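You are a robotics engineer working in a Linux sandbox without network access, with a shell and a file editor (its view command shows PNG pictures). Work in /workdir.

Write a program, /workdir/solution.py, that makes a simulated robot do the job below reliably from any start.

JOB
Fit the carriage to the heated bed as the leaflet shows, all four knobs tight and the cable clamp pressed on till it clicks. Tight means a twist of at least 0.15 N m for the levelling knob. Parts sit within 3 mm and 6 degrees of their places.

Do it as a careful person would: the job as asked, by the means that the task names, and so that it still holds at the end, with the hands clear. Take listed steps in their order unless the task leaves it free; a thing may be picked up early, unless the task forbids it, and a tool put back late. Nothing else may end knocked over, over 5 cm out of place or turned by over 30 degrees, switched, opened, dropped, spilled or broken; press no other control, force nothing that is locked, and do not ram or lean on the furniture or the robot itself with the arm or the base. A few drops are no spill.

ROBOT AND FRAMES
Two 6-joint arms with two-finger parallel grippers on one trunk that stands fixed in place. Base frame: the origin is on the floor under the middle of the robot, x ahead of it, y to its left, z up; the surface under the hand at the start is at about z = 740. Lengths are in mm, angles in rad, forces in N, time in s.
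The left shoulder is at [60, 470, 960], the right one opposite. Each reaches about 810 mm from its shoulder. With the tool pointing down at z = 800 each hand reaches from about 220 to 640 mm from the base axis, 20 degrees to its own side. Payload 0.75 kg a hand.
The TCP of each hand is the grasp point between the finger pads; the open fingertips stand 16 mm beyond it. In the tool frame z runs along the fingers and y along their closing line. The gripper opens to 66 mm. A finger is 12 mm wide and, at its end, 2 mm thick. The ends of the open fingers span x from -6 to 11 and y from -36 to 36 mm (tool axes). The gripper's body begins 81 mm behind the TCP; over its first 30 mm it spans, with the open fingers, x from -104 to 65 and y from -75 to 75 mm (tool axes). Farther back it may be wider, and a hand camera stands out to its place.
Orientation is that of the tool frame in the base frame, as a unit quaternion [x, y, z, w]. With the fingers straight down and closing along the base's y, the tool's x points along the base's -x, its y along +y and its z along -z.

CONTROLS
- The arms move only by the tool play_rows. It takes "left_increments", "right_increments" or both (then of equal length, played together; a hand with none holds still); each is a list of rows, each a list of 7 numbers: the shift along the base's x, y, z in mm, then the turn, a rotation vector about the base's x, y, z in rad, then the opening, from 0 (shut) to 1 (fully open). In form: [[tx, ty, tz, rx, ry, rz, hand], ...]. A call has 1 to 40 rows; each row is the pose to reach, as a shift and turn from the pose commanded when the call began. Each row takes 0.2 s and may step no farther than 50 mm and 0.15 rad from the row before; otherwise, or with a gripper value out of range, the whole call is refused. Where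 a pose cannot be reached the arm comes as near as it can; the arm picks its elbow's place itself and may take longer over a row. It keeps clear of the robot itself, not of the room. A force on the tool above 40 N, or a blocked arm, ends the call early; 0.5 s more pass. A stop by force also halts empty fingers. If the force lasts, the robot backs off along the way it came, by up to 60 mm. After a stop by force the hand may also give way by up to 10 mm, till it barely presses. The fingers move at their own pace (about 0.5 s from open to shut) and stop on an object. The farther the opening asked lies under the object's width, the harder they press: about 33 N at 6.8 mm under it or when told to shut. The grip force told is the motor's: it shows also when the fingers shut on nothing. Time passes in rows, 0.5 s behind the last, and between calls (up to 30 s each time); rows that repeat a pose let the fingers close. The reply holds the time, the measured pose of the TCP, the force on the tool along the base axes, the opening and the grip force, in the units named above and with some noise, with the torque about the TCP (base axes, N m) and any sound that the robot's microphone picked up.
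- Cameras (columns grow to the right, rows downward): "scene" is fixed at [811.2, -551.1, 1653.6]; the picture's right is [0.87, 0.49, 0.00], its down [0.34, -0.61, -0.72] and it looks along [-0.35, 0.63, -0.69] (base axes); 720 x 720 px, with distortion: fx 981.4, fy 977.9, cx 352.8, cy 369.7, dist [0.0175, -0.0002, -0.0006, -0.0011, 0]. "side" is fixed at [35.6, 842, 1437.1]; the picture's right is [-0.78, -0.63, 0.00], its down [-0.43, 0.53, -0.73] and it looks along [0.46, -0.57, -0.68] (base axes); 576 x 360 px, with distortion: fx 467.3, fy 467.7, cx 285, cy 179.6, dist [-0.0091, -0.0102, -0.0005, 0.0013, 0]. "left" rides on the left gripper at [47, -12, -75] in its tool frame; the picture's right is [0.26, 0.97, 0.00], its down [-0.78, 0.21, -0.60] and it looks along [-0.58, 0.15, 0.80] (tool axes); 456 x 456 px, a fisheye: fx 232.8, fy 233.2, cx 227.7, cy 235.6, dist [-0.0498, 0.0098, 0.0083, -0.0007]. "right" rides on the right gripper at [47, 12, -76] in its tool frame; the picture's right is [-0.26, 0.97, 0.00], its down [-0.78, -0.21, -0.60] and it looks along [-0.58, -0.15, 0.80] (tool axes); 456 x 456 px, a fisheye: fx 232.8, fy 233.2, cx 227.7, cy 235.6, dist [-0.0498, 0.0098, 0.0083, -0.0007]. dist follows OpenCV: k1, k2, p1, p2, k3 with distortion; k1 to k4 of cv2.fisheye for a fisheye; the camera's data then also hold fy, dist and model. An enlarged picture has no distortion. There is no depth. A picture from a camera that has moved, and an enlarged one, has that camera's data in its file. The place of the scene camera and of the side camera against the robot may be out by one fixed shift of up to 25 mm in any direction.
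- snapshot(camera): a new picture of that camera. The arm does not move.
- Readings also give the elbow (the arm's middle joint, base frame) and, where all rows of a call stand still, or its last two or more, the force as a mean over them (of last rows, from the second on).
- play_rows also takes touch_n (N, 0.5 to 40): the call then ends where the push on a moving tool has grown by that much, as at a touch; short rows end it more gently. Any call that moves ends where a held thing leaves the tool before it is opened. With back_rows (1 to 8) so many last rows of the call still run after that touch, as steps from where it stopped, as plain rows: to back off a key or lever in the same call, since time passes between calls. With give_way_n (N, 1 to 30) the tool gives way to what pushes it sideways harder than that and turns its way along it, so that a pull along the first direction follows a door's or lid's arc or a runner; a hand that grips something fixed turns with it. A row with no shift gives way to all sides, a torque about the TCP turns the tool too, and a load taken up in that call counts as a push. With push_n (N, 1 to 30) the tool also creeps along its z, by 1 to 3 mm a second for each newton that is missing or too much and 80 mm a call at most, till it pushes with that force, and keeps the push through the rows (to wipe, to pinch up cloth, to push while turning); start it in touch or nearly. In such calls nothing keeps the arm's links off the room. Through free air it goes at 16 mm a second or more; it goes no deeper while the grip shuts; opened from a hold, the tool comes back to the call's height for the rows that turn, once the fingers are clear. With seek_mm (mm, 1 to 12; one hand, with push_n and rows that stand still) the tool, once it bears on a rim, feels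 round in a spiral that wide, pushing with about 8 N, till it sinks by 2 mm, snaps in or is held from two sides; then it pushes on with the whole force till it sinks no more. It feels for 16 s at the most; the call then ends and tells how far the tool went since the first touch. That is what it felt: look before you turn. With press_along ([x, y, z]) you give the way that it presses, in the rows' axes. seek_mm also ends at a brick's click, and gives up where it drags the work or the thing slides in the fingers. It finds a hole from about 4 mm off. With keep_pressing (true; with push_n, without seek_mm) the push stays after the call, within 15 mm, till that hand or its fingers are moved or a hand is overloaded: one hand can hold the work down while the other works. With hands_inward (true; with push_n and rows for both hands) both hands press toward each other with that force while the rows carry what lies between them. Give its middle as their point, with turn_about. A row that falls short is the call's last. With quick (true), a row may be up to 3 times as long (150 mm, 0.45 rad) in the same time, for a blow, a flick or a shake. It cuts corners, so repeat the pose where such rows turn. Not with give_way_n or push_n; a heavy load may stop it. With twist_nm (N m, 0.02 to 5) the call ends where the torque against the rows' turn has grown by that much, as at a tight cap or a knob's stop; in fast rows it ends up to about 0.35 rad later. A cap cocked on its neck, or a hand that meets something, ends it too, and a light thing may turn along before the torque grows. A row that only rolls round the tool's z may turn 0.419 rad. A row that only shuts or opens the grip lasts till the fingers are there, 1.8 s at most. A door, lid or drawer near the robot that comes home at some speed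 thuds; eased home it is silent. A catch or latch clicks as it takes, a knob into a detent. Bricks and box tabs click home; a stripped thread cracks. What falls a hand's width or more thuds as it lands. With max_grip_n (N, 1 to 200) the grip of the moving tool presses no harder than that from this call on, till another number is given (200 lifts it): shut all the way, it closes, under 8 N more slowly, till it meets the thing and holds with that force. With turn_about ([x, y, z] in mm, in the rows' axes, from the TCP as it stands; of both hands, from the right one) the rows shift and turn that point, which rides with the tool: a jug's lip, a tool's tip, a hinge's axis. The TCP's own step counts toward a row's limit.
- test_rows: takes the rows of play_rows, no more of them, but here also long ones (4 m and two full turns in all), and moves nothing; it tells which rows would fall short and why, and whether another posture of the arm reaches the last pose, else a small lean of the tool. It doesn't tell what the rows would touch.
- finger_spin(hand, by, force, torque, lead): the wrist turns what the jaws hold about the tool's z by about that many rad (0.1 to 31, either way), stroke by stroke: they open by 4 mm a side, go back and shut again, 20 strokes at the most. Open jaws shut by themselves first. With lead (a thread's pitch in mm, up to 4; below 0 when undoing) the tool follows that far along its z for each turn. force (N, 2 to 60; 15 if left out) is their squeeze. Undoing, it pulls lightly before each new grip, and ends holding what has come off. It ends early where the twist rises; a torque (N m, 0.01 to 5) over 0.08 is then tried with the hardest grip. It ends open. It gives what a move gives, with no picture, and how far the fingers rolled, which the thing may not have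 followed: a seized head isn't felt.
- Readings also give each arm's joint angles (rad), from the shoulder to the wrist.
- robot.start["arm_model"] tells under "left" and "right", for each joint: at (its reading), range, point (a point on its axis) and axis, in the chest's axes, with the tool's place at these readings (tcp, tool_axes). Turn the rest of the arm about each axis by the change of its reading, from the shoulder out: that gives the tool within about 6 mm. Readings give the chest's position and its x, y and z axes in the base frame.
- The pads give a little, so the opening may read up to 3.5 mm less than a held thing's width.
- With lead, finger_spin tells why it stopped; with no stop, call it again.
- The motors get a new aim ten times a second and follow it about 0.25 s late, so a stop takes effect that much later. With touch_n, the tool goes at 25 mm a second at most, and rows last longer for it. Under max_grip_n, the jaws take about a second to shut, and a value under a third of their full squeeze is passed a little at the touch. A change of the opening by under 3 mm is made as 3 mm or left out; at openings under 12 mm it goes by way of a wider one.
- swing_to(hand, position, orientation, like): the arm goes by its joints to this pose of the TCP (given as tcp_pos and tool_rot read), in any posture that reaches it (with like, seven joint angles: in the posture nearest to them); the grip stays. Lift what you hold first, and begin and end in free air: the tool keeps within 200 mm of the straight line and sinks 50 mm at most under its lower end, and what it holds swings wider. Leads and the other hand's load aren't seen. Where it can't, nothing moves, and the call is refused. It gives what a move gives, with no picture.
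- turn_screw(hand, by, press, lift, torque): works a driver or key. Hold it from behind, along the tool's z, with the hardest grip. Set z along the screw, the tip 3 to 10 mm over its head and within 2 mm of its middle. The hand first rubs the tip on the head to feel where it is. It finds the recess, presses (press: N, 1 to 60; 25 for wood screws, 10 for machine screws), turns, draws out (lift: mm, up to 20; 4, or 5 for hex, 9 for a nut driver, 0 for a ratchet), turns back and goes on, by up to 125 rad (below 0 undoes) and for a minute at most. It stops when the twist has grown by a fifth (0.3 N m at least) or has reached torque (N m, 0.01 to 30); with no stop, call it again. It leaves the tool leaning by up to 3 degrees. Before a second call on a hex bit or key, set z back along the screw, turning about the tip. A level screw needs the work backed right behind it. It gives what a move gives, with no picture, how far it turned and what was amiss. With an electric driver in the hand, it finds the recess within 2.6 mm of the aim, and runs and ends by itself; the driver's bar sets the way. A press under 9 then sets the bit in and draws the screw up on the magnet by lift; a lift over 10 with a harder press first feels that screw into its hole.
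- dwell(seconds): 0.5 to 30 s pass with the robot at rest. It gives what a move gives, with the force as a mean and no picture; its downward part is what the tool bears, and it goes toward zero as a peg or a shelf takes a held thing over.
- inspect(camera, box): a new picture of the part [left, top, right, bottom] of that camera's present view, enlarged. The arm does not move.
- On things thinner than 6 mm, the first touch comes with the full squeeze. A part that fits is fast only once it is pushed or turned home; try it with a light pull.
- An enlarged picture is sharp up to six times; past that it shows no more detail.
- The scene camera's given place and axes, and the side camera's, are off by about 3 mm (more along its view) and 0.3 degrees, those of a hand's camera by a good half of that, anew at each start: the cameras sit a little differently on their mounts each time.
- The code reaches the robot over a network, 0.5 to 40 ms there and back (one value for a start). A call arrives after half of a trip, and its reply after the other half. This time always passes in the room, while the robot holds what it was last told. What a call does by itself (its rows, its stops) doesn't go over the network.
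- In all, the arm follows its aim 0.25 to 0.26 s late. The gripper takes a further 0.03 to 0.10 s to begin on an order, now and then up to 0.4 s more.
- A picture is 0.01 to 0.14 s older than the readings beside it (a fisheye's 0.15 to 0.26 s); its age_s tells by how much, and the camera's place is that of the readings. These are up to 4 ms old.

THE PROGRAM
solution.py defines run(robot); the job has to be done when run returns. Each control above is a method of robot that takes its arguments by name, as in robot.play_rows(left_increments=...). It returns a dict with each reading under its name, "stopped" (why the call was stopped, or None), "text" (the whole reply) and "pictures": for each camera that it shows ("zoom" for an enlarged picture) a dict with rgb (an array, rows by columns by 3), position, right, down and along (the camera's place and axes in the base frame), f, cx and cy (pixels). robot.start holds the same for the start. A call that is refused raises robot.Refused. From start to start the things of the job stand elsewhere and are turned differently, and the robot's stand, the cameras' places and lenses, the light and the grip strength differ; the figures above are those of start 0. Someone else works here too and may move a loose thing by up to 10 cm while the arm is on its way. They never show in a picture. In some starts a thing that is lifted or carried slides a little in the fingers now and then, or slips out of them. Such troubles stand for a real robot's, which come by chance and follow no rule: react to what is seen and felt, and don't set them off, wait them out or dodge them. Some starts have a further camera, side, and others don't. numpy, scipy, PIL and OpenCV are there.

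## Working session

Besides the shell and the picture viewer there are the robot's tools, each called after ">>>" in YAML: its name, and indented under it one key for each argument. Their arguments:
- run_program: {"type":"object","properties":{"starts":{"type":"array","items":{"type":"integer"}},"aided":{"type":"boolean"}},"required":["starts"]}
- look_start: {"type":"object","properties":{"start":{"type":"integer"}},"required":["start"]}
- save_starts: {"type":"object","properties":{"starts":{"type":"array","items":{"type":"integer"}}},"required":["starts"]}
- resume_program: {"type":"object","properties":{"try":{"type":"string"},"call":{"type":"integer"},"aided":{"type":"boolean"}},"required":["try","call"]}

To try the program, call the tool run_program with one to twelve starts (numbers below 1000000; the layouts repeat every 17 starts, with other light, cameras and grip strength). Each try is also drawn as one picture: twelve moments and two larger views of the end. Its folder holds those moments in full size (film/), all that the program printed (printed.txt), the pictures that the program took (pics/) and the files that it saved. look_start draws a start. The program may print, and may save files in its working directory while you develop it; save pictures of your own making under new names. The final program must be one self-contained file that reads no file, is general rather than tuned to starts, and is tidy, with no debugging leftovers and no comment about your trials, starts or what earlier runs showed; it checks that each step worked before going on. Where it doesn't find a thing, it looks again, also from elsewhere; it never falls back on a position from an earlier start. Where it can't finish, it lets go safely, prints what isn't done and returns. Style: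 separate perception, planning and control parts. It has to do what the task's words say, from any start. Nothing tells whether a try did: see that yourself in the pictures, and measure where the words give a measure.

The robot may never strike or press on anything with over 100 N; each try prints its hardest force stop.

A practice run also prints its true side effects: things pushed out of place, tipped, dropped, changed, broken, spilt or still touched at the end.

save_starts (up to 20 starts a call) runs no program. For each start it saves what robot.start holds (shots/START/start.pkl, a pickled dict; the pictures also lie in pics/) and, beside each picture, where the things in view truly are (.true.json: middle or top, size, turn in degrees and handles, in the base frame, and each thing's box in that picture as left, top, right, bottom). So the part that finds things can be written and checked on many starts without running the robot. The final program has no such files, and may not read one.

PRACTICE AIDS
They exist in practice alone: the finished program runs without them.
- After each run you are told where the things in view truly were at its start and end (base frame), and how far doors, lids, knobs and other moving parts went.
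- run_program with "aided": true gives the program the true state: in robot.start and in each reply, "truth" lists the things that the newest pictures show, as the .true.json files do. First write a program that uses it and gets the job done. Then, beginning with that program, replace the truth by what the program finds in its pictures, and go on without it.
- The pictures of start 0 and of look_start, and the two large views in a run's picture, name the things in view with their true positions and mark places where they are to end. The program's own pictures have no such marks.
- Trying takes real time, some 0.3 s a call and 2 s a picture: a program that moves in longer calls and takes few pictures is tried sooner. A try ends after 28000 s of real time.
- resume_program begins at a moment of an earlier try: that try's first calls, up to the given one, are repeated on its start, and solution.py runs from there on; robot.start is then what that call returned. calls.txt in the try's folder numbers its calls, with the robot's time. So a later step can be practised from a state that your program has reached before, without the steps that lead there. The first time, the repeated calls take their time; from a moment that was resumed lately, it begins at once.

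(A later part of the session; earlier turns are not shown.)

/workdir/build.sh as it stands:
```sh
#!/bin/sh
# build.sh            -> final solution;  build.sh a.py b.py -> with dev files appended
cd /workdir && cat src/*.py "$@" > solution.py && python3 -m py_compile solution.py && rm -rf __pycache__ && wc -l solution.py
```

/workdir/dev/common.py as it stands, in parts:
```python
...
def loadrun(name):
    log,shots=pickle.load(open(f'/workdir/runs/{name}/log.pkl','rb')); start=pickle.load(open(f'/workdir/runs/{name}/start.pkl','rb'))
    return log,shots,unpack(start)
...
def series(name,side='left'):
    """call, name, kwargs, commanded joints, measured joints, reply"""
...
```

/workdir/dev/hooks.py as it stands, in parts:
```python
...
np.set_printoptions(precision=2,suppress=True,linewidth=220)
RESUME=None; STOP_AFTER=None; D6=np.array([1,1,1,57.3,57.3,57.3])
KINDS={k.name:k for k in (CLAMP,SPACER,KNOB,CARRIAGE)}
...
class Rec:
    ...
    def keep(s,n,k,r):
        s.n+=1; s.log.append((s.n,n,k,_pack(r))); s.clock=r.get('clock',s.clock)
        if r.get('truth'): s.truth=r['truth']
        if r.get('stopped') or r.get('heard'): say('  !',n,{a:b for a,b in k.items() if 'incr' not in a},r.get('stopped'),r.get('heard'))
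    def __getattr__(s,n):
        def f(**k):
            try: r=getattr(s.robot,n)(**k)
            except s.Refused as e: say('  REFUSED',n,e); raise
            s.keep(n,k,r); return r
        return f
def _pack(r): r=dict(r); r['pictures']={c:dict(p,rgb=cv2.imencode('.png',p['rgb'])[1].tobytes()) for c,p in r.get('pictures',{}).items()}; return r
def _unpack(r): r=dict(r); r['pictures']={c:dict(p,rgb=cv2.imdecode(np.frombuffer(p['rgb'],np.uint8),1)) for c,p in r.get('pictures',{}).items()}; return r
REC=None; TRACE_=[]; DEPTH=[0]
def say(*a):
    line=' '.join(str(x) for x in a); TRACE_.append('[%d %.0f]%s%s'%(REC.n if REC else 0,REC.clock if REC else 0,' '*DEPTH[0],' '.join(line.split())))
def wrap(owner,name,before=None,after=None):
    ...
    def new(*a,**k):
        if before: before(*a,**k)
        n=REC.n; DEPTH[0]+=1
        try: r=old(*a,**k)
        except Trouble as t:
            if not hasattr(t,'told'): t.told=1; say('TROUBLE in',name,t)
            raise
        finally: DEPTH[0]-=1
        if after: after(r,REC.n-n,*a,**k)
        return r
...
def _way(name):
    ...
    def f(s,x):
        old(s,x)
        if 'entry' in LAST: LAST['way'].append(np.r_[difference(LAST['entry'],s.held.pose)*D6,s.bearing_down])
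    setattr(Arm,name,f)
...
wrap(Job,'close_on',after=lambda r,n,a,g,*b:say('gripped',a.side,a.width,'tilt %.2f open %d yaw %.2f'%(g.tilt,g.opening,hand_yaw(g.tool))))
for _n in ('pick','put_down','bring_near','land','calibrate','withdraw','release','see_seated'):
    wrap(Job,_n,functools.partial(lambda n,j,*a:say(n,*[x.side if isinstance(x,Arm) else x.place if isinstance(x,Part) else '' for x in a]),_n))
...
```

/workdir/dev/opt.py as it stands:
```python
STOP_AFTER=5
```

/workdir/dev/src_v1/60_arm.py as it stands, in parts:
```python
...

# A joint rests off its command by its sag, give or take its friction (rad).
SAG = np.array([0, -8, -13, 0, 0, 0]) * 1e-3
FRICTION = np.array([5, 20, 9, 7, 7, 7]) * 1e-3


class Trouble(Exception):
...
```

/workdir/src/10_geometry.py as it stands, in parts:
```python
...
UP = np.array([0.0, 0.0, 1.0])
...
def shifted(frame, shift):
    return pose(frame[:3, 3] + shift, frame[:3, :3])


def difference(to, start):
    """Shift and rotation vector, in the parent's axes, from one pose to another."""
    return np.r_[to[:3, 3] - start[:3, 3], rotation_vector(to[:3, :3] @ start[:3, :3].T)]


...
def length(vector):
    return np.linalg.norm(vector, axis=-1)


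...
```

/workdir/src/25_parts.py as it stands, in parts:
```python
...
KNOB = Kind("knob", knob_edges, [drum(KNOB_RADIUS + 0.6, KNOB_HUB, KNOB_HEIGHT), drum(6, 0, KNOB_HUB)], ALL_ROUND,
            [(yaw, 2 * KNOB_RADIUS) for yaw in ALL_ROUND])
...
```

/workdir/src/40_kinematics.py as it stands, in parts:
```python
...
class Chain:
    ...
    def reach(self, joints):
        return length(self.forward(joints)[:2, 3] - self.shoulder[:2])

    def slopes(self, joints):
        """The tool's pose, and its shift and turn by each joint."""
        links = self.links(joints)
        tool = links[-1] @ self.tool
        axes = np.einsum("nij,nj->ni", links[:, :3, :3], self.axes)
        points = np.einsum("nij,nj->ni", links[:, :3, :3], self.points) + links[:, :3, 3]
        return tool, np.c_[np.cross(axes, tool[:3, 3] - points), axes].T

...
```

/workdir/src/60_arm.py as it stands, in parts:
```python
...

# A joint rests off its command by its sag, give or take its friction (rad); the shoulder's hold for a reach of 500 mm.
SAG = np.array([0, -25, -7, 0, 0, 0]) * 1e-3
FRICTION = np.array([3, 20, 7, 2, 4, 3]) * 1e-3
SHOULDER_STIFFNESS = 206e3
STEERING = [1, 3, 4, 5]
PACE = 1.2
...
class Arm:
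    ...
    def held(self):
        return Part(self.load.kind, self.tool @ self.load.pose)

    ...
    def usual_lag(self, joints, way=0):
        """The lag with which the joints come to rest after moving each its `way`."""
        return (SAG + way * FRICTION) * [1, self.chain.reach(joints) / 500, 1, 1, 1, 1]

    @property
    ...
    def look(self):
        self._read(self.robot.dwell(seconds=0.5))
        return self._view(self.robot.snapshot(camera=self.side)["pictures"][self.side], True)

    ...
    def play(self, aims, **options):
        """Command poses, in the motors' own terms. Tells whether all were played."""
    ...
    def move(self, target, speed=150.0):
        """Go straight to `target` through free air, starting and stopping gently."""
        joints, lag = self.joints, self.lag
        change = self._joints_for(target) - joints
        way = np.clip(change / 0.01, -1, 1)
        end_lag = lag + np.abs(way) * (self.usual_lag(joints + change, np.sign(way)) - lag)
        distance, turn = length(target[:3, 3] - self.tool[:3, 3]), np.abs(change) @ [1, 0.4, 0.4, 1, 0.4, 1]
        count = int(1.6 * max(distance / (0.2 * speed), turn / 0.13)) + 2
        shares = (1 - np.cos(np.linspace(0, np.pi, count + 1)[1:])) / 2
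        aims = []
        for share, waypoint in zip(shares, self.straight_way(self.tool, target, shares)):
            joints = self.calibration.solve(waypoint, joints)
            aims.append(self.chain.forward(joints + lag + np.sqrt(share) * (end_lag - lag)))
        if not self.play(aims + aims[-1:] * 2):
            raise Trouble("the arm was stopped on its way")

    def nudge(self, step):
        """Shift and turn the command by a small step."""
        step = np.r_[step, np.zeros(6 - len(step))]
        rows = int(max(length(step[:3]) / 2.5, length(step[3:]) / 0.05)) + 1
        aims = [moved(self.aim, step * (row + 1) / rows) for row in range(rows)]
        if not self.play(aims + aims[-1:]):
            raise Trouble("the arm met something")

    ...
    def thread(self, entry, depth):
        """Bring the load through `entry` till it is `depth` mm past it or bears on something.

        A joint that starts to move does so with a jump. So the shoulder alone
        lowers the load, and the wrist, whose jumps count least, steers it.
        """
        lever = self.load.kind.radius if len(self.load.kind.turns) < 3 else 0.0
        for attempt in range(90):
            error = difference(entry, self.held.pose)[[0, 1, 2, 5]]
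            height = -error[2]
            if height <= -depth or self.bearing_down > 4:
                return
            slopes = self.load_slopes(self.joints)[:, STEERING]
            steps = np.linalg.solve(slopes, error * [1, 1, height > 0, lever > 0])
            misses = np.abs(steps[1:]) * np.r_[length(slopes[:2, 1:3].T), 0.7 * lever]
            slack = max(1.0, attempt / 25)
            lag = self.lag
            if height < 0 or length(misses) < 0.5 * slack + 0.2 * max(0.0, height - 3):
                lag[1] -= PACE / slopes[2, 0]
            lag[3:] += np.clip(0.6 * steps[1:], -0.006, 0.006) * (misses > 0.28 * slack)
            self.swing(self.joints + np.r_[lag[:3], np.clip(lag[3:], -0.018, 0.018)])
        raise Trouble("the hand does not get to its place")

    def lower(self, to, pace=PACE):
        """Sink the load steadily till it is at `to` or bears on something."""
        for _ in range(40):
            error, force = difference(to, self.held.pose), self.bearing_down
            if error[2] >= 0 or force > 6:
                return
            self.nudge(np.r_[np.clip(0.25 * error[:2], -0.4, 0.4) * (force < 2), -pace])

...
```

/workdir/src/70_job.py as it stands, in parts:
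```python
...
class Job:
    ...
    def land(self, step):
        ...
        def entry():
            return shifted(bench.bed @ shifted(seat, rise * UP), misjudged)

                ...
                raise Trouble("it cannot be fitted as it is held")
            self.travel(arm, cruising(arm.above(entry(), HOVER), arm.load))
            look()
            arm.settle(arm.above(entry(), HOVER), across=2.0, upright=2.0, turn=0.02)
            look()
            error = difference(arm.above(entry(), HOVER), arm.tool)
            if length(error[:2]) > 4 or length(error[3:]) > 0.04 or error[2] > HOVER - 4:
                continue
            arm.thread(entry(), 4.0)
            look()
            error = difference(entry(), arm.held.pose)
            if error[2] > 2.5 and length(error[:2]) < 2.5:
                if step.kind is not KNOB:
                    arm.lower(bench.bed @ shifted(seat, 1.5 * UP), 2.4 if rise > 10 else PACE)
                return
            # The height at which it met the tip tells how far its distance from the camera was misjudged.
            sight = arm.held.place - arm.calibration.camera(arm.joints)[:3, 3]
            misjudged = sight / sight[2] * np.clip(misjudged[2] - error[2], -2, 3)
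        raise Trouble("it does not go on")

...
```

```bash
cd /workdir && python3 - <<'E'
p='src/60_arm.py'; s=open(p).read()
s=s.replace('''# A joint rests off its command by its sag, give or take its friction (rad); the shoulder's hold for a reach of 500 mm.
SAG = np.array([0, -25, -7, 0, 0, 0]) * 1e-3
FRICTION = np.array([3, 20, 7, 2, 4, 3]) * 1e-3
''','''# A joint rests off its command by its sag, give or take its friction (rad).
# The shoulder's sag and friction also grow with the reach (rad per mm).
SAG, REACH_SAG = np.array([0, 0, -7, 0, 0, 0]) * 1e-3, -50e-6
FRICTION, REACH_FRICTION = np.array([3, 8.5, 7, 2, 4, 3]) * 1e-3, 23e-6
''')
s=s.replace('''        return (SAG + way * FRICTION) * [1, self.chain.reach(joints) / 500, 1, 1, 1, 1]
''','''        reach = self.chain.reach(joints) * np.eye(6)[1]
        return SAG + REACH_SAG * reach + way * (FRICTION + REACH_FRICTION * reach)
''')
s=s.replace('''        """Bring the load through `entry` till it is `depth` mm past it or bears on something.
''','''        """Bring the load `depth` mm past `entry`. Tells whether it got there without bearing on anything.
''')
s=s.replace('''            if height <= -depth or self.bearing_down > 4:
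                return
''','''            if height <= -depth or self.bearing_down > (4 if height < 2.5 else 7):
                return height <= -depth
''')
s=s.replace("if not self.play(aims + aims[-1:] * 2):","if not self.play(aims + aims[-1:]):")
open(p,'w').write(s)
p='src/70_job.py'; s=open(p).read()
old=s[s.index("            arm.thread(entry(), 4.0)"):s.index("            # The height at which")]
s=s.replace(old,'''            if arm.thread(entry(), 4.0) and step.kind is not KNOB:
                arm.lower(bench.bed @ shifted(seat, 1.5 * UP), 2.4 if rise > 12 else PACE)
            look()
            error = difference(entry(), arm.held.pose)
            if error[2] > (8 if rise > 12 else 2.5) and length(error[:2]) < 3.5:
                return
''')
s=s.replace("np.clip(misjudged[2] - error[2], -2, 3)","np.clip(misjudged[2] - error[2], -2, 2)")
open(p,'w').write(s)
p='dev/hooks.py'; s=open(p).read()
s=s.replace("RESUME=None; STOP_AFTER=None;","RESUME=None; STOP_AFTER=None; MAX_TROUBLE=None; MAX_CLOCK=None; TROUBLES=[0];")
s=s.replace("t.told=1; say('TROUBLE in',name,t)\n","t.told=1; say('TROUBLE in',name,t); TROUBLES[0]+=1\n            if MAX_TROUBLE is not None and TROUBLES[0]>MAX_TROUBLE: raise Enough\n")
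s=s.replace("            s.keep(n,k,r); return r\n","            s.keep(n,k,r)\n            if MAX_CLOCK and s.clock>MAX_CLOCK: raise Enough\n            return r\n")
s=s.replace("        old(s,x)\n        if 'entry'","        old(s,x)\n        if 'entry'")
s=s.replace("'withdraw','release','see_seated'):","'withdraw','release','see_seated','tighten','click','fetch'):")
open(p,'w').write(s)
E
echo "MAX_TROUBLE=0; MAX_CLOCK=1500; STOP_AFTER=7" > dev/opt.py; ./build.sh dev/hooks.py dev/opt.py
```

```text
1767 solution.py
```

>>> run_program:
  starts: [29,18]
  aided: true

```text
start 29: the program ran to its end; ended at 1019 s after 882 calls; force stops 0; side effects: none; picture: runs/027_start29/film.png
truly, at the start (base frame, mm): heated bed middle [426.0, 304.0, 758.0], turned -87.0 degrees; bed carriage middle [436.0, 539.0, 752.0], turned -99.0 degrees; silicone spacer middle [369.0, 101.0, 749.0], turned -67.0 degrees; silicone spacer middle [364.0, 40.0, 749.0], turned -88.0 degrees; silicone spacer middle [301.0, -17.0, 749.0], turned -66.0 degrees; silicone spacer middle [374.0, -74.0, 749.0], turned -73.0 degrees; cable clamp middle [409.0, -21.0, 747.0], turned -83.0 degrees; levelling knob middle [415.0, 105.0, 747.0], turned -91.0 degrees; levelling knob middle [314.0, 156.0, 747.0], turned -103.0 degrees; levelling knob middle [525.0, 139.0, 747.0], turned -60.0 degrees; levelling knob middle [477.0, 67.0, 747.0], turned -84.0 degrees; terminal block middle [370.0, -280.0, 750.0], turned -90.0 degrees; plug-in relay middle [370.0, -335.0, 751.0], turned -90.0 degrees; leaflet middle [714.0, 203.0, 873.0], turned -81.0 degrees; plug-in relay middle [370.0, -390.0, 751.0], turned -90.0 degrees
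truly, at the end (base frame, mm): heated bed middle [426.0, 305.0, 758.0], turned -88.0 degrees; bed carriage middle [412.0, 305.0, 773.0], turned -88.0 degrees; silicone spacer middle [488.0, 235.0, 752.0], turned -109.0 degrees; silicone spacer middle [338.0, 374.0, 752.0], turned 56.0 degrees; silicone spacer middle [483.0, 379.0, 752.0], turned -154.0 degrees; silicone spacer middle [344.0, 230.0, 752.0], turned -156.0 degrees; cable clamp middle [491.0, 308.0, 750.0], turned -88.0 degrees; levelling knob middle [339.0, 374.0, 772.0], turned -178.0 degrees; levelling knob middle [488.0, 235.0, 772.0], turned -2.0 degrees; levelling knob middle [525.0, 139.0, 747.0], turned -60.0 degrees; levelling knob middle [477.0, 67.0, 747.0], turned -84.0 degrees; plug-in relay middle [370.0, -390.0, 751.0], turned -90.0 degrees; plug-in relay middle [370.0, -335.0, 751.0], turned -90.0 degrees; terminal block middle [370.0, -280.0, 750.0], turned -90.0 degrees; main board middle [490.0, -370.0, 752.0], turned -90.0 degrees; controller casing middle [490.0, -530.0, 769.0], turned -90.0 degrees
calls 882 real 1367 s

start 18: the program ran to its end; ended at 327 s after 225 calls; force stops 1, the hardest at 40 N; side effects: hb spacer0 is still touched; picture: runs/027_start18/film.png
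truly, at the start (base frame, mm): heated bed middle [516.0, 291.0, 758.0], turned -94.0 degrees; bed carriage middle [383.0, 510.0, 752.0], turned -76.0 degrees; silicone spacer middle [317.0, 120.0, 749.0], turned -86.0 degrees; silicone spacer middle [304.0, 82.0, 749.0], turned -76.0 degrees; silicone spacer middle [427.0, -25.0, 749.0], turned -109.0 degrees; silicone spacer middle [351.0, -54.0, 749.0], turned -126.0 degrees; cable clamp middle [546.0, -42.0, 747.0], turned -104.0 degrees; levelling knob middle [409.0, 117.0, 747.0], turned -73.0 degrees; levelling knob middle [347.0, 168.0, 747.0], turned -75.0 degrees; levelling knob middle [489.0, 123.0, 747.0], turned -99.0 degrees; levelling knob middle [589.0, 141.0, 747.0], turned -68.0 degrees; terminal block middle [370.0, -280.0, 750.0], turned -90.0 degrees; leaflet middle [803.0, 314.0, 873.0], turned -77.0 degrees; plug-in relay middle [370.0, -335.0, 751.0], turned -90.0 degrees
truly, at the end (base frame, mm): heated bed middle [530.0, 286.0, 758.0], turned -94.0 degrees; bed carriage middle [383.0, 510.0, 752.0], turned -76.0 degrees; silicone spacer middle [574.0, 214.0, 807.0], turned -159.0 degrees; silicone spacer middle [304.0, 82.0, 749.0], turned -76.0 degrees; silicone spacer middle [427.0, -25.0, 749.0], turned -109.0 degrees; silicone spacer middle [351.0, -54.0, 749.0], turned -126.0 degrees; cable clamp middle [595.0, 281.0, 750.0], turned -94.0 degrees; levelling knob middle [409.0, 117.0, 747.0], turned -73.0 degrees; levelling knob middle [347.0, 168.0, 747.0], turned -75.0 degrees; levelling knob middle [489.0, 123.0, 747.0], turned -99.0 degrees; levelling knob middle [589.0, 141.0, 747.0], turned -68.0 degrees; leaflet middle [803.0, 314.0, 873.0], turned -77.0 degrees; plug-in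 relay middle [370.0, -390.0, 751.0], turned -90.0 degrees; plug-in relay middle [370.0, -335.0, 751.0], turned -90.0 degrees; terminal block middle [370.0, -280.0, 750.0], turned -90.0 degrees; main board middle [490.0, -370.0, 752.0], turned -90.0 degrees
calls 225 real 312 s
```

```bash
cd /workdir; sed -n '/=====/,$p' runs/027_start29/trace.txt | grep -v " held \| bed True" | cut -c1-170 | head -210
```

```text
[60 112]===== carry_out 0 cable clamp T(426,304,758 y-87 t0)
[60 112] fetch
[60 112]  pick left [403.56 -25.26 742.42]
[64 117]   standing cable clamp 1.00/108 [403.34 -26.73 740.7 ] [-0.22 -1.47 -1.72] T(409,-21,747 y-83 t0)
[74 129]    settle 9 [-0.18 -0.15 -1.8 ]
[75 130]   gripped left 35.4 tilt 0.25 open 51 yaw 0.11
[79 133] land
[93 153]  settle 10 [ 1.19 -0.32 0.61]
[123 174]  thread 27 end [ 1.44 -0.73 5.7 -0.55 -1.62 -0.03 0.59] at entry [-0.03 0.02 0.12 0.58]
[126 176]  lower 3 end [ 1.16 -0.42 0.21 -0.53 -1.6 -0.05 3.83]
[129 178] release left
[132 182] see_seated
[135 183]  standing cable clamp 1.00/108 [487.82 301.41 746.02] [-0.73 0.04 2.07] T(490,308,751 y-88 t0)
[135 183] click
[135 183]  see_seated
[138 184]   standing cable clamp 1.00/108 [487.78 301.37 746.06] [-0.75 0.06 2.16] T(490,308,751 y-88 t0)
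[148 197]   settle 8 [-0.76 -0.45 -1.32]
[149 198]  gripped left 35.4 tilt 0.00 open 51 yaw 0.04
[150 200]   ! play_rows {'push_n': 16, 'press_along': [0, 0, -1]} None snap
[151 201]  press 16 [-0.32 -0.69 -2.6 -0.13 0.26 -0.28]
[151 201]  release left
[154 205]===== carry_out 1 spacer T(425,304,758 y-88 t0)
[154 205] fetch
[154 205]  pick left [364.68 95.83 740.25]
[158 210]   standing spacer 1.00/104 [364.4 96.38 741.71] [-0.27 0.54 1.46] T(369,101,749 y-67 t0)
[167 220]    settle 8 [-0.64 0.17 -1.29]
[168 222]   gripped left 13.8 tilt 0.00 open 31 yaw -0.03
[172 225] land
[180 236]  settle 4 [1.13 0.72 1.4 ]
[197 247]  thread 14 end [-0.48 0.09 -1.39 -0.33 -1.12 -0.65 4.53]
[210 258]  settle 6 [0.21 0.42 1.52]
[230 271]  thread 17 end [ 0.14 0.13 4.94 -0.69 -1.13 -0.04 0.77] at entry [ 0.75 -0.1 -0.03 -1.9 ]
[244 284]  lower 14 end [-0.25 0.19 -0.2 -1.08 -1.49 -0.02 6.38]
[247 285] release left
[250 289] see_seated
[253 290]  standing spacer 0.88/92 [485.62 228.46 745.25] [ 0.02 -0.09 1.95] T(488,234,752 y-109 t0)
[253 290]===== carry_out 2 spacer T(426,304,758 y-87 t0)
[253 290] fetch
[253 290]  pick left [359.34 34.83 740.36]
[257 295]   standing spacer 1.00/104 [358.98 35.63 741.76] [-0.36 0.8 1.4 ] T(364,40,749 y-88 t0)
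[267 307]    settle 9 [ 0.11 -0.58 0.08]
[268 309]   gripped left 13.8 tilt 0.00 open 31 yaw -0.62
[272 312] land
[282 329]  settle 5 [-0.34 0.38 -0.08]
[299 340]  thread 14 end [ 0.79 -0.29 5.78 -0.89 -2.27 0.15 0.36] at entry [ 0.12 -0.11 0.18 0.48]
[311 351]  lower 12 end [-0.75 -0.19 1.11 -0.98 -2.09 0.05 3.65]
[314 352] release left
[317 356] see_seated
[320 357]  standing spacer 0.88/91 [338.36 366.88 744.86] [-0.79 0.1 0.66] T(339,372,752 y57 t0)
[320 357]===== carry_out 3 spacer T(427,304,758 y-88 t0)
[320 357] fetch
[320 357]  pick left [295.99 -21.35 740.88]
[326 378]   standing spacer 1.00/104 [296.36 -22.22 742.06] [ 0.37 -0.86 1.19] T(301,-17,749 y-66 t0)
[342 395]    settle 15 [ 0.99 -0.15 -0.16]
[343 397]   gripped left 13.5 tilt 0.00 open 31 yaw 2.34
[347 400] land
[357 422]  settle 5 [1.42 0.18 1.73]
[370 433]  settle 6 [-0.94 -0.75 1.93]
[404 456]  thread 31 end [ 0.83 -0.71 4.49 -0.55 -1.54 0.2 -0.52] at entry [-0.36 -0.24 0.39 1.81]
[416 468]  lower 12 end [ 0.33 -0.23 0.23 -0.56 -1.82 0.14 1.78]
[419 468] release left
[422 472] see_seated
[425 473]  standing spacer 0.90/94 [481.84 371.35 745.48] [-0.28 -0.04 1.49] T(483,378,752 y-154 t0)
[425 473]===== carry_out 4 spacer T(427,304,758 y-88 t0)
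[425 473] fetch
[425 473]  pick left [369.18 -80.44 740.61]
[429 482]   standing spacer 1.00/104 [368.37 -79.31 741.59] [-0.81 1.13 0.98] T(374,-74,749 y-73 t0)
[436 490]    settle 6 [-0.56 0.17 -1.04]
[437 493]   gripped left 13.5 tilt 0.25 open 31 yaw -0.96
[441 495] land
[452 514]  settle 6 [1.45 0.37 1.32]
[471 527]  thread 16 end [ 1.07 -0.76 4.13 -0.94 -1.31 0.17 0.21] at entry [ 0.3 -0.22 0.14 -0.18]
[483 538]  lower 12 end [ 0.42 -0.5 0.28 -1.3 -1.52 0.15 3.29]
[486 539] release left
[489 544] see_seated
[492 545]  standing spacer 0.89/93 [342.93 223.75 743.36] [-0.71 -0.02 -0.14] T(345,228,752 y-155 t0)
[492 545]===== carry_out 5 carriage T(427,304,758 y-88 t0)
[492 545] fetch
[492 545]  pick left [436.16 533.48 742.59]
[497 562]   standing carriage 0.99/194 [437.67 533.11 742.99] [ 1.51 -0.37 0.4 ] T(436,539,752 y-99 t0)
[504 571]    settle 5 [-0.52 -0.19 0.97]
[505 572]   gripped left 11.4 tilt 0.00 open 20 yaw 2.98
[509 575] land
[517 596]  settle 3 [-0.83 -0.9 0.78]
[552 620]  thread 32 end [ 0.55 -0.45 4.61 -1. -2.02 -0.01 -0.56] at entry [ 0.53 0.07 -0.17 -2.5 ]
[558 625]  lower 6 end [ 0.53 -0.21 -0.53 -1. -2.23 -0.16 6.66]
[561 626] release left
[564 630] see_seated
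[567 631]  standing carriage 0.87/153 [412.64 297.39 763.66] [-0.67 0.15 1.76] T(413,303,773 y-88 t0)
[567 631]===== carry_out 6 knob T(427,303,758 y-88 t0)
[567 631] fetch
[567 631]  pick left [310.08 151.36 739.99]
[571 636]   standing knob 0.99/210 [311.15 151.15 740.51] [ 1.07 -0.22 0.53] T(314,156,747 y-103 t0)
[578 645]    settle 5 [-0.49 -0.19 0.97]
[579 647]   gripped left 35.1 tilt 0.00 open 52 yaw -3.11
[583 649] land
[590 662]  settle 3 [1.63 0.51 1.29]
[609 675]  thread 16 end [-0.8 0.4 -1.73 -0.56 -1.01 -0.48 4.62]
[624 688]  settle 7 [-0.59 1.04 1.62]
[645 702]  thread 18 end [ 0.93 -0.05 6.16 -0.76 -1.38 0.37 1.28] at entry [0.3 0.33 0.05 0.61]
[648 703] release left
[651 706] see_seated
[654 707]  standing knob 0.87/184 [485.21 228.22 771.48] [-0.48 0.39 3.26] T(488,234,777 y32 t0)
[654 707] tighten
[654 707]  see_seated
[657 708]   standing knob 0.86/183 [485.17 228.1 771.55] [-0.48 0.45 3.46] T(488,234,777 y32 t0)
[667 722]   settle 8 [ 0.23 -0.12 0.91]
[668 723]  gripped left 36.0 tilt 0.00 open 50 yaw 2.19
[669 727]  roll True (0.4,) -2.74 w 36.0 T 0.02 lag -9.3
[673 730]  standing knob 0.98/208 [485.68 227.36 770.56] [ 0.51 -0.74 -0.99] T(487,234,776 y77 t0)
[678 737]   settle 4 [-0.2 0.07 -1.86]
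[679 738]  gripped left 35.4 tilt 0.00 open 50 yaw 2.19
[680 742]  roll True (0.4,) -2.74 w 35.1 T 0.1 lag -9.5
[684 744]  standing knob 0.99/209 [486.38 227.7 770.17] [ 0.7 0.34 -0.39] T(488,234,775 y124 t0)
[694 756]   settle 9 [-0.5 0.09 -1.83]
[695 758]  gripped left 36.3 tilt 0.00 open 50 yaw 2.19
[696 761]  roll True (0.4,) -2.74 w 36.3 T 0.07 lag -7.4
[700 763]  standing knob 0.99/209 [487.94 227.15 769.67] [ 1.56 -0.55 -0.5 ] T(489,234,775 y169 t0)
[702 768]   settle 1 [-0.7 0.1 0.65]
[703 769]  gripped left 35.1 tilt 0.00 open 50 yaw 2.19
[704 773]  roll True (0.4,) -2.74 w 35.1 T 0.06 lag -7.5
[708 775]  standing knob 0.99/209 [487.92 227.22 768.52] [-0.02 0.08 -1.15] T(490,234,774 y-145 t0)
[720 789]   settle 11 [-0.05 -0.27 0.8 ]
[721 791]  gripped left 36.3 tilt 0.00 open 50 yaw 2.19
[722 794]  roll True (0.4,) -2.74 w 36.3 T 0.1 lag -7.5
[726 797]  standing knob 0.98/207 [487.74 227.14 767.93] [-0.18 -0.09 -0.59] T(490,234,773 y-100 t0)
[727 801]   settle 0 [-0.65 0.39 0.4 ]
[728 802]  gripped left 35.1 tilt 0.00 open 50 yaw 2.19
[729 806]  roll True (0.4,) -2.74 w 35.1 T 0.07 lag -5.2
[733 808]  standing knob 0.98/207 [488.3 227.45 767.31] [ 0.56 0.31 -0.62] T(490,234,773 y-54 t0)
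[736 814]   settle 2 [ 0.13 -0.18 0.85]
[737 815]  gripped left 36.3 tilt 0.00 open 50 yaw 2.19
[738 819]   ! play_rows {'twist_nm': 0.2} stopped in row 15 (left hand): the torque grew by the amount asked; the commanded pose is now the measured one None
[739 820]  roll False (0.4,) -2.71 w 36.0 T -0.07 lag -2.6
[743 822]  standing knob 0.97/206 [488.87 228.06 766.76] [ 0.57 0.61 -0.55] T(490,235,772 y-1 t0)
[744 824]===== carry_out 7 knob T(428,303,758 y-87 t0)
[744 824] fetch
[744 824]  pick left [411.37 99.05 740.54]
[748 828]    standing knob 0.17/20 [527.49 134.8 708.03] [ 17.7 4.71 -31.97] T(525,139,747 y-60 t0)
[749 828]   standing knob 1.00/211 [412.27 99.11 741.3 ] [0.9 0.06 0.76] T(415,105,747 y-91 t0)
[758 839]    settle 8 [-0.38 0.77 -0.6 ]
[759 840]   gripped left 36.3 tilt 0.00 open 52 yaw 3.12
[763 843] land
[773 866]  settle 5 [0.04 0.14 0.74]
[799 884]  thread 23 end [ 1.03 -0.74 5.31 -1.01 -2.09 0.65 -0.56] at entry [ 0.18 0.32 0.14 -2.42]
[802 885] release left
[805 889] see_seated
[808 890]  standing knob 0.85/180 [338.44 366.64 770.81] [-1.11 -0.02 1.52] T(339,372,777 y-148 t0)
[808 890] tighten
[808 890]  see_seated
[811 891]   standing knob 0.88/187 [338.73 366.61 770.79] [-1.04 0. 1.62] T(339,372,777 y-148 t0)
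[823 905]   settle 9 [-0.62 0.36 -0.54]
[824 906]  gripped left 35.1 tilt 0.00 open 50 yaw 2.35
[825 910]  roll True (0.4,) -2.75 w 35.1 T -0.06 lag -1.9
[829 913]  standing knob 0.91/193 [339.34 367.06 770.39] [ 0.61 0.44 -0.4 ] T(340,372,776 y-103 t0)
[830 916]   settle 0 [-0.06 -0.26 -0.66]
[831 918]  gripped left 36.3 tilt 0.00 open 50 yaw 2.36
[832 921]  roll True (0.4,) -2.74 w 36.3 T 0.12 lag -11.9
[836 924]  standing knob 0.94/199 [339.34 366.95 769.55] [-0.01 -0.1 -0.85] T(340,372,775 y-57 t0)
[837 927]   settle 0 [-0.42 -0.64 -0.07]
[838 929]  gripped left 35.4 tilt 0.00 open 50 yaw 2.35
[839 932]  roll True (0.4,) -2.74 w 35.1 T -0.04 lag -6.8
[843 934]  standing knob 0.91/193 [339.13 366.58 768.9 ] [-0.21 -0.37 -0.65] T(339,371,775 y-12 t0)
[844 938]   settle 0 [-0.15 -0.29 0.3 ]
[845 940]  gripped left 36.3 tilt 0.00 open 50 yaw 2.36
[846 943]  roll True (0.4,) -2.74 w 36.3 T 0.12 lag -4.8
[850 946]  standing knob 0.92/194 [338.93 367.06 768.29] [-0.19 0.48 -0.61] T(339,372,774 y33 t0)
[851 950]   settle 0 [ 0.04 -0.11 0.9 ]
[852 951]  gripped left 35.4 tilt 0.00 open 50 yaw 2.35
[854 965]  roll True (0.1,) -2.74 w 35.1 T 0.14 lag -11.1
[858 967]  standing knob 0.90/190 [338.93 367.19 767.68] [-0. 0.13 -0.61] T(339,372,773 y78 t0)
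[865 977]   settle 6 [ 0.27 -0.53 0.29]
[866 978]  gripped left 36.3 tilt 0.00 open 50 yaw 2.35
[868 992]  roll True (0.1,) -2.74 w 36.0 T -0.01 lag -7.2
[872 994]  standing knob 0.91/192 [337.98 367.96 766.93] [-0.95 0.77 -0.75] T(338,373,773 y124 t0)
[873 998]   settle 0 [-0.16 0.38 0.03]
[874 1000]  gripped left 35.4 tilt 0.00 open 50 yaw 2.36
[876 1015]   ! play_rows {'twist_nm': 0.2} stopped in row 14 (left hand): the torque grew by the amount asked; the commanded pose is now the measured one None
[877 1016]  roll False (0.1,) -2.51 w 35.4 T -0.07 lag -1.6
[881 1018]  standing knob 0.89/189 [338.55 369.61 765.98] [ 0.57 1.65 -0.95] T(339,374,772 y-178 t0)
[882 1020]===== carry_out 8 knob T(426,305,758 y-88 t0)
```

```bash
cd /workdir && sed -n '/=====/,$p' runs/027_start18/trace.txt | cut -c1-190 | tail -50; grep misfit runs/027_start*/trace.txt
```

```text
[99 169]    sight 0.89/131 dist 367 1.5 misfit [6. 2.1 1.5 2.9 1.4 1.5] err [ -2.9 4.3 -5.9 66.2 22.5 -39.8 -1.2 1.7 1.6 5.1 1.2 -0.5]
[99 169]   pick right [560.97 -32.01 742.44]
[103 177]    standing cable clamp 0.95/112 [557.2 -32.72 739.05] [-3.77 -0.71 -3.38] T(546,-42,747 y-104 t0)
[109 185]     settle 5 [ 0.26 -0.35 -0.46]
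[110 186]    gripped right 15.4 tilt 0.45 open 31 yaw 1.34
[114 189]    held 0.56/66 [-0.13 0.31 0.27 -0.52 -0.37 0.27]
[114 189]   put_down right
[122 199]    lower 6 end [ 2.6 1.04 0.03 0.46 -0.25 -0.32 0.74]
[122 199]    release right
[127 212]  pick left [452.4 53.96 740. ]
[131 221]   standing cable clamp 1.00/108 [453.49 54.49 742.77] [1.08 0.53 2.77] T(443,45,747 y-103 t0)
[137 229]    settle 5 [-0.78 0. -0.17]
[138 230]   gripped left 35.2 tilt 0.00 open 51 yaw -0.22
[142 233]   held 0.92/99 [ 0.28 0.45 -0.75 -0.41 0.42 -0.47]
[142 233] land
[146 238]  held 0.97/105 [ 0.03 -0.06 -0.07 -0.22 -0.43 -0.11]
[146 238]  bed True 1.00/698 [-0.34 -0.05 -0.33 0.23 -0.22 0.09]
[155 250]  settle 9 [0.97 0.4 0.91]
[158 251]  held 0.98/106 [-0.15 -0.12 0.29 -0.53 -0.01 -0.23]
[158 251]  bed True 1.00/497 [-0.12 -0.19 0.34 -0.06 -0.26 -0.03]
[170 260]  thread 12 end [ 0.59 -0.05 5.13 0.52 -1.09 0.06 0.04] at entry [ 0.97 0.46 0.04 -0.7 ]
[173 263]  lower 3 end [ 0.16 0. 0.05 0.57 -1.01 0.04 1.75]
[176 264]  held 0.93/100 [-0.05 -0.04 0.12 0.11 -0.18 0.1 ]
[176 264]  bed True 1.00/475 [-0.13 -0.13 0.14 -0.06 0.06 0.01]
[176 264] release left
[179 267] see_seated
[181 268]  bed True 0.99/660 [ 0.24 0.21 -0.31 0.1 -0.04 0.06]
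[182 268]  standing cable clamp 1.00/108 [587.32 297.46 747.2 ] [-0.24 0.06 2.36] T(581,286,751 y-94 t0)
[182 268] click
[182 268]  see_seated
[184 270]   bed True 1.00/663 [-0.02 0.05 -0.08 0.02 0.01 -0. ]
[185 270]   standing cable clamp 1.00/108 [587.33 297.48 746.96] [-0.21 0.03 2.23] T(581,286,751 y-94 t0)
[195 281]   settle 8 [-0. -0.06 -1.02]
[196 282]  gripped left 35.2 tilt 0.00 open 51 yaw -0.05
[198 285]  press 16 [ 1.51 -0.31 -1.31 -0.19 0.11 -0.18]
[200 288]  press 23 [ 8. -2.54 -1.75 -0.86 -1.74 -0.25]
[201 291]   ! play_rows {'push_n': 30, 'press_along': [0, 0, -1]} stopped in row 8 (left hand): the force on the tool passed its limit at 40 N (the readings are from after the stop); the com
[202 291]  press 30 [15.59 -4.97 -5.76 -1.61 -3.87 -0.48]
[202 291]  release left
[205 295]===== carry_out 1 spacer T(530,286,758 y-94 t0)
[205 295] fetch
[205 295]  pick left [327.14 127.58 742.27]
[209 303]   standing spacer 1.00/104 [325.75 127.04 742.43] [-1.38 -0.54 0.15] T(317,120,749 y-86 t0)
[215 311]    settle 5 [-0.7 -0.27 0.47]
[216 313]   gripped left 13.6 tilt 0.00 open 31 yaw 0.65
[220 316]   held 0.60/62 [ 0.84 1.07 -0.15 -0.06 -0.15 0. ]
[220 316] land
[225 326]  held 0.67/70 [-0.06 0.13 0.27 -0.01 -0.17 14.9 ]
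[225 326]  bed False 0.40/53 [ 0.65 -3.45 1.36 0.01 0.71 -0.05]
[225 326]  TROUBLE in land the bed is not where it was seen
runs/027_start18/trace.txt:[39 84] sight 0.97/673 dist 239 1.6 misfit [2. 1.5 2.7 1. 1.2 1.2 2. 1.8 3.8 1.6] err [ 0. -4.6 -0. -53.8 -11.1 13.3 0.4 0.7 1.4 1.1 -1.4 -0.2]
runs/027_start18/trace.txt:[99 169]    sight 0.89/131 dist 367 1.5 misfit [6. 2.1 1.5 2.9 1.4 1.5] err [ -2.9 4.3 -5.9 66.2 22.5 -39.8 -1.2 1.7 1.6 5.1 1.2 -0.5]
runs/027_start29/trace.txt:[41 88] sight 1.00/623 dist 225 2.7 misfit [4. 1.7 2.2 0.9 1.5 0.8 1.2 2.7] err [ -0. -4.6 -0.5 36.2 3.6 -37. -0.4 1.1 -0.2 0.8 -4.6 0. ]
```

```bash
cd /workdir && cat > dev/t42.py <<'E'
exec(open('/workdir/dev/common.py').read())
for run in sys.argv[1:]:
    arm,S=series(run); X=[];Y=[]
    for a,b in zip(S,S[1:]):
        if a[5].get('stopped') or b[5].get('stopped') or 'push_n' in b[2] or 'push_n' in a[2]: continue
        if np.abs(a[4]-b[4]).max()>.02 or b[1]!='swing_to' or a[1]!='swing_to': continue
        def tau(s):
            T,J=arm.chain.slopes(s[4]); w=np.r_[np.array(s[5]['left_ft_force'])*1e-3,s[5]['left_ft_torque']]
            return -J.T@w
        X.append((b[3]-b[4])-(a[3]-a[4])); Y.append(tau(b)-tau(a))
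    X=np.array(X);Y=np.array(Y)
    print(run,len(X),'K',(X*Y).sum(0)/(X*X).sum(0),'inv',(Y*Y).sum(0)/(X*Y).sum(0),'xstd',X.std(0)*1e3)
E
python3 dev/t42.py 026_start29 026_start18 027_start29 025_start29
cat > dev/t43.py <<'E'
exec(open('/workdir/dev/common.py').read())
log,shots,start=loadrun(sys.argv[1])
for n,f,k,r in log:
    if n in map(int,sys.argv[2:]): print(n,f,{a:b for a,b in k.items() if 'incr' not in a}); print(r['text'][:900]); print()
E
python3 dev/t43.py 027_start29 738 876; python3 dev/t43.py 027_start18 197 199 201
```

```text
026_start29 733 K [-22.04 222.28 -24.58  14.28 119.     1.56] inv [ -18297.16     799.15 -284719.68     152.54     552.71     227.62] xstd [0.55 1.84 0.59 2.87 2.3  2.65]
026_start18 658 K [  28.94  291.36 -529.89   15.5   161.36   -0.03] inv [ 26341.07   1052.01 -13457.47    175.46    633.78 -11603.79] xstd [0.44 1.71 0.67 2.84 2.38 2.44]
027_start29 201 K [-38.25 220.77  40.57  12.02 146.01   3.66] inv [-20199.89    749.19 161488.58    203.49    760.08    143.85] xstd [0.4  2.54 0.7  2.67 2.09 2.25]
025_start29 0 K nan inv nan xstd nan
738 play_rows {'twist_nm': 0.2}
clock: 819.0
left_tcp_pos: [492.1, 233.4, 787.9]
left_tool_rot: [0.999, -0.05, 0.008, -0.014]
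left_ft_force: [1.9, 0.0, 0.5]
left_ft_torque: [-0.37, 0.16, -0.38]
left_grip_width: 36.0
left_grasp_force: 31.8
left_joint angles: [0.513, 0.705, 0.0, 1.438, -0.037, 0.997, -2.71]
left_elbow: [269.0, 352.0, 1150.0]
right_tcp_pos: [258.8, -401.0, 1022.3]
right_tool_rot: [-0.002, 1.0, 0.004, 0.009]
right_ft_force: [0.4, -1.0, 0.2]
right_ft_torque: [0.01, 0.04, 0.01]
right_grip_width: 66.0
right_grasp_force: 0.0
right_joint angles: [0.33, -0.501, 0.0, 2.171, 0.003, 1.452, 0.326]
right_elbow: [-27.0, -500.1, 1252.0]
left joints allow a turn about the tool's z of: [0.349, -5.76]
chest position: [-0.0, -0.1, 960.0]
chest axes: [[1.0, 0.0, 0.0], [0.0, 1.0, 0.0], [0.0, 0.0, 1.0]]
stopped in row 15 (left hand): the torque grew by the amount asked; the commanded pose is now the measured one

876 play_rows {'twist_nm': 0.2}
clock: 1014.9
left_tcp_pos: [338.9, 373.7, 787.2]
left_tool_rot: [0.992, 0.124, 0.003, -0.011]
left_ft_force: [1.2, 0.5, -0.3]
left_ft_torque: [0.05, 0.04, -0.16]
left_grip_width: 35.4
left_grasp_force: 33.1
left_joint angles: [0.347, 0.243, 0.0, 2.313, -0.038, 0.59, -2.515]
left_elbow: [182.1, 426.0, 1236.9]
right_tcp_pos: [258.8, -401.0, 1022.3]
right_tool_rot: [-0.002, 1.0, 0.004, 0.009]
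right_ft_force: [-0.2, 0.6, -0.8]
right_ft_torque: [-0.02, -0.03, 0.01]
right_grip_width: 66.0
right_grasp_force: 0.1
right_joint angles: [0.33, -0.501, 0.0, 2.171, 0.003, 1.452, 0.326]
right_elbow: [-27.0, -500.1, 1252.0]
left joints allow a turn about the tool's z of: [0.524, -5.585]
chest position: [-0.0, -0.1, 960.0]
chest axes: [[1.0, 0.0, 0.0], [0.0, 1.0, 0.0], [0.0, 0.0, 1.0]]
stopped in row 14 (left hand): the torque grew by the amount asked; the commanded pose is now the measured one

197 play_rows {'push_n': 16, 'press_along': [0, 0, -1]}
clock: 284.6
left_tcp_pos: [583.1, 288.7, 765.1]
left_tool_rot: [0.025, 0.999, -0.023, -0.014]
left_ft_force: [-25.4, 9.0, 19.5]
left_mean force: [-21.74, 7.52, 16.96]
left_ft_torque: [0.16, -0.12, 0.0]
left_grip_width: 35.2
left_grasp_force: 33.0
left_joint angles: [0.314, 0.965, 0.0, 1.009, 0.058, 1.183, 0.243]
left_elbow: [327.0, 383.0, 1082.1]
right_tcp_pos: [242.7, -410.4, 1021.0]
right_tool_rot: [0.016, 0.999, -0.026, 0.025]
right_ft_force: [0.7, 0.4, 0.0]
right_mean force: [1.07, 0.41, -0.12]
right_ft_torque: [-0.03, 0.0, -0.02]
right_grip_width: 31.5
right_grasp_force: 0.1
right_joint angles: [0.384, -0.572, 0.0, 2.225, -0.066, 1.464, 0.421]
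right_elbow: [-44.1, -511.9, 1244.3]
left joints allow a turn about the tool's z of: [3.316, -2.793]
chest position: [-0.5, -0.0, 960.0]
chest axes: [[1.0, 0.0, 0.0006], [0.0, 1.0, 0.0001], [-0.0006, -0.0001, 1.0]]

199 play_rows {'push_n': 23, 'press_along': [0, 0, -1]}
clock: 287.4
left_tcp_pos: [589.6, 286.6, 764.3]
left_tool_rot: [0.025, 0.999, -0.028, 0.001]
left_ft_force: [-20.9, 6.2, 28.2]
left_mean force: [-10.39, 3.54, 16.55]
left_ft_torque: [0.32, 0.64, -0.06]
left_grip_width: 35.2
left_grasp_force: 32.9
left_joint angles: [0.314, 0.967, 0.0, 1.009, 0.059, 1.15, 0.239]
left_elbow: [327.0, 383.0, 1082.1]
right_tcp_pos: [242.7, -410.4, 1021.0]
right_tool_rot: [0.016, 0.999, -0.026, 0.025]
right_ft_force: [1.2, 0.4, -0.3]
right_mean force: [0.86, 0.25, -0.12]
right_ft_torque: [0.0, -0.02, 0.02]
right_grip_width: 31.5
right_grasp_force: 0.0
right_joint angles: [0.384, -0.572, 0.0, 2.225, -0.066, 1.464, 0.421]
right_elbow: [-44.1, -511.9, 1244.3]
left joints allow a turn about the tool's z of: [3.316, -2.793]
chest position: [-0.8, -0.1, 960.0]
chest axes: [[1.0, 0.0, 0.0009], [0.0, 1.0, 0.0001], [-0.0009, -0.0001, 1.0]]

201 play_rows {'push_n': 30, 'press_along': [0, 0, -1]}
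clock: 290.6
left_tcp_pos: [597.3, 284.3, 760.7]
left_tool_rot: [0.027, 0.999, -0.034, 0.02]
left_ft_force: [4.1, -1.8, 2.1]
left_mean force: [-9.18, 3.26, 15.15]
left_ft_torque: [0.29, -0.28, 0.05]
left_grip_width: 35.2
left_grasp_force: 33.0
left_joint angles: [0.314, 0.974, 0.0, 1.007, 0.061, 1.105, 0.234]
left_elbow: [327.7, 383.2, 1079.2]
right_tcp_pos: [242.7, -410.4, 1021.0]
right_tool_rot: [0.015, 0.999, -0.026, 0.026]
right_ft_force: [0.0, -0.1, -0.7]
right_mean force: [1.09, 0.36, -0.03]
right_ft_torque: [0.0, 0.02, -0.02]
right_grip_width: 31.5
right_grasp_force: 0.2
right_joint angles: [0.384, -0.572, 0.0, 2.225, -0.066, 1.464, 0.421]
right_elbow: [-44.1, -511.9, 1244.3]
left joints allow a turn about the tool's z of: [3.142, -2.793]
chest position: [-0.3, -0.1, 960.0]
chest axes: [[1.0, 0.0, 0.0002], [0.0, 1.0, 0.0001], [-0.0002, -0.0001, 1.0]]
heard: snap
stops so far: 1, t
/workdir/dev/t42.py:12: RuntimeWarning: invalid value encountered in scalar divide
  print(run,len(X),'K',(X*Y).sum(0)/(X*X).sum(0),'inv',(Y*Y).sum(0)/(X*Y).sum(0),'xstd',X.std(0)*1e3)
numpy/_core/_methods.py:222: RuntimeWarning: Degrees of freedom <= 0 for slice
  ret = _var(a, axis=axis, dtype=dtype, out=out, ddof=ddof,
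numpy/_core/_methods.py:180: RuntimeWarning: invalid value encountered in divide
  arrmean = um.true_divide(arrmean, div, out=arrmean,
numpy/_core/_methods.py:214: RuntimeWarning: invalid value encountered in scalar divide
  ret = ret.dtype.type(ret / rcount)
```

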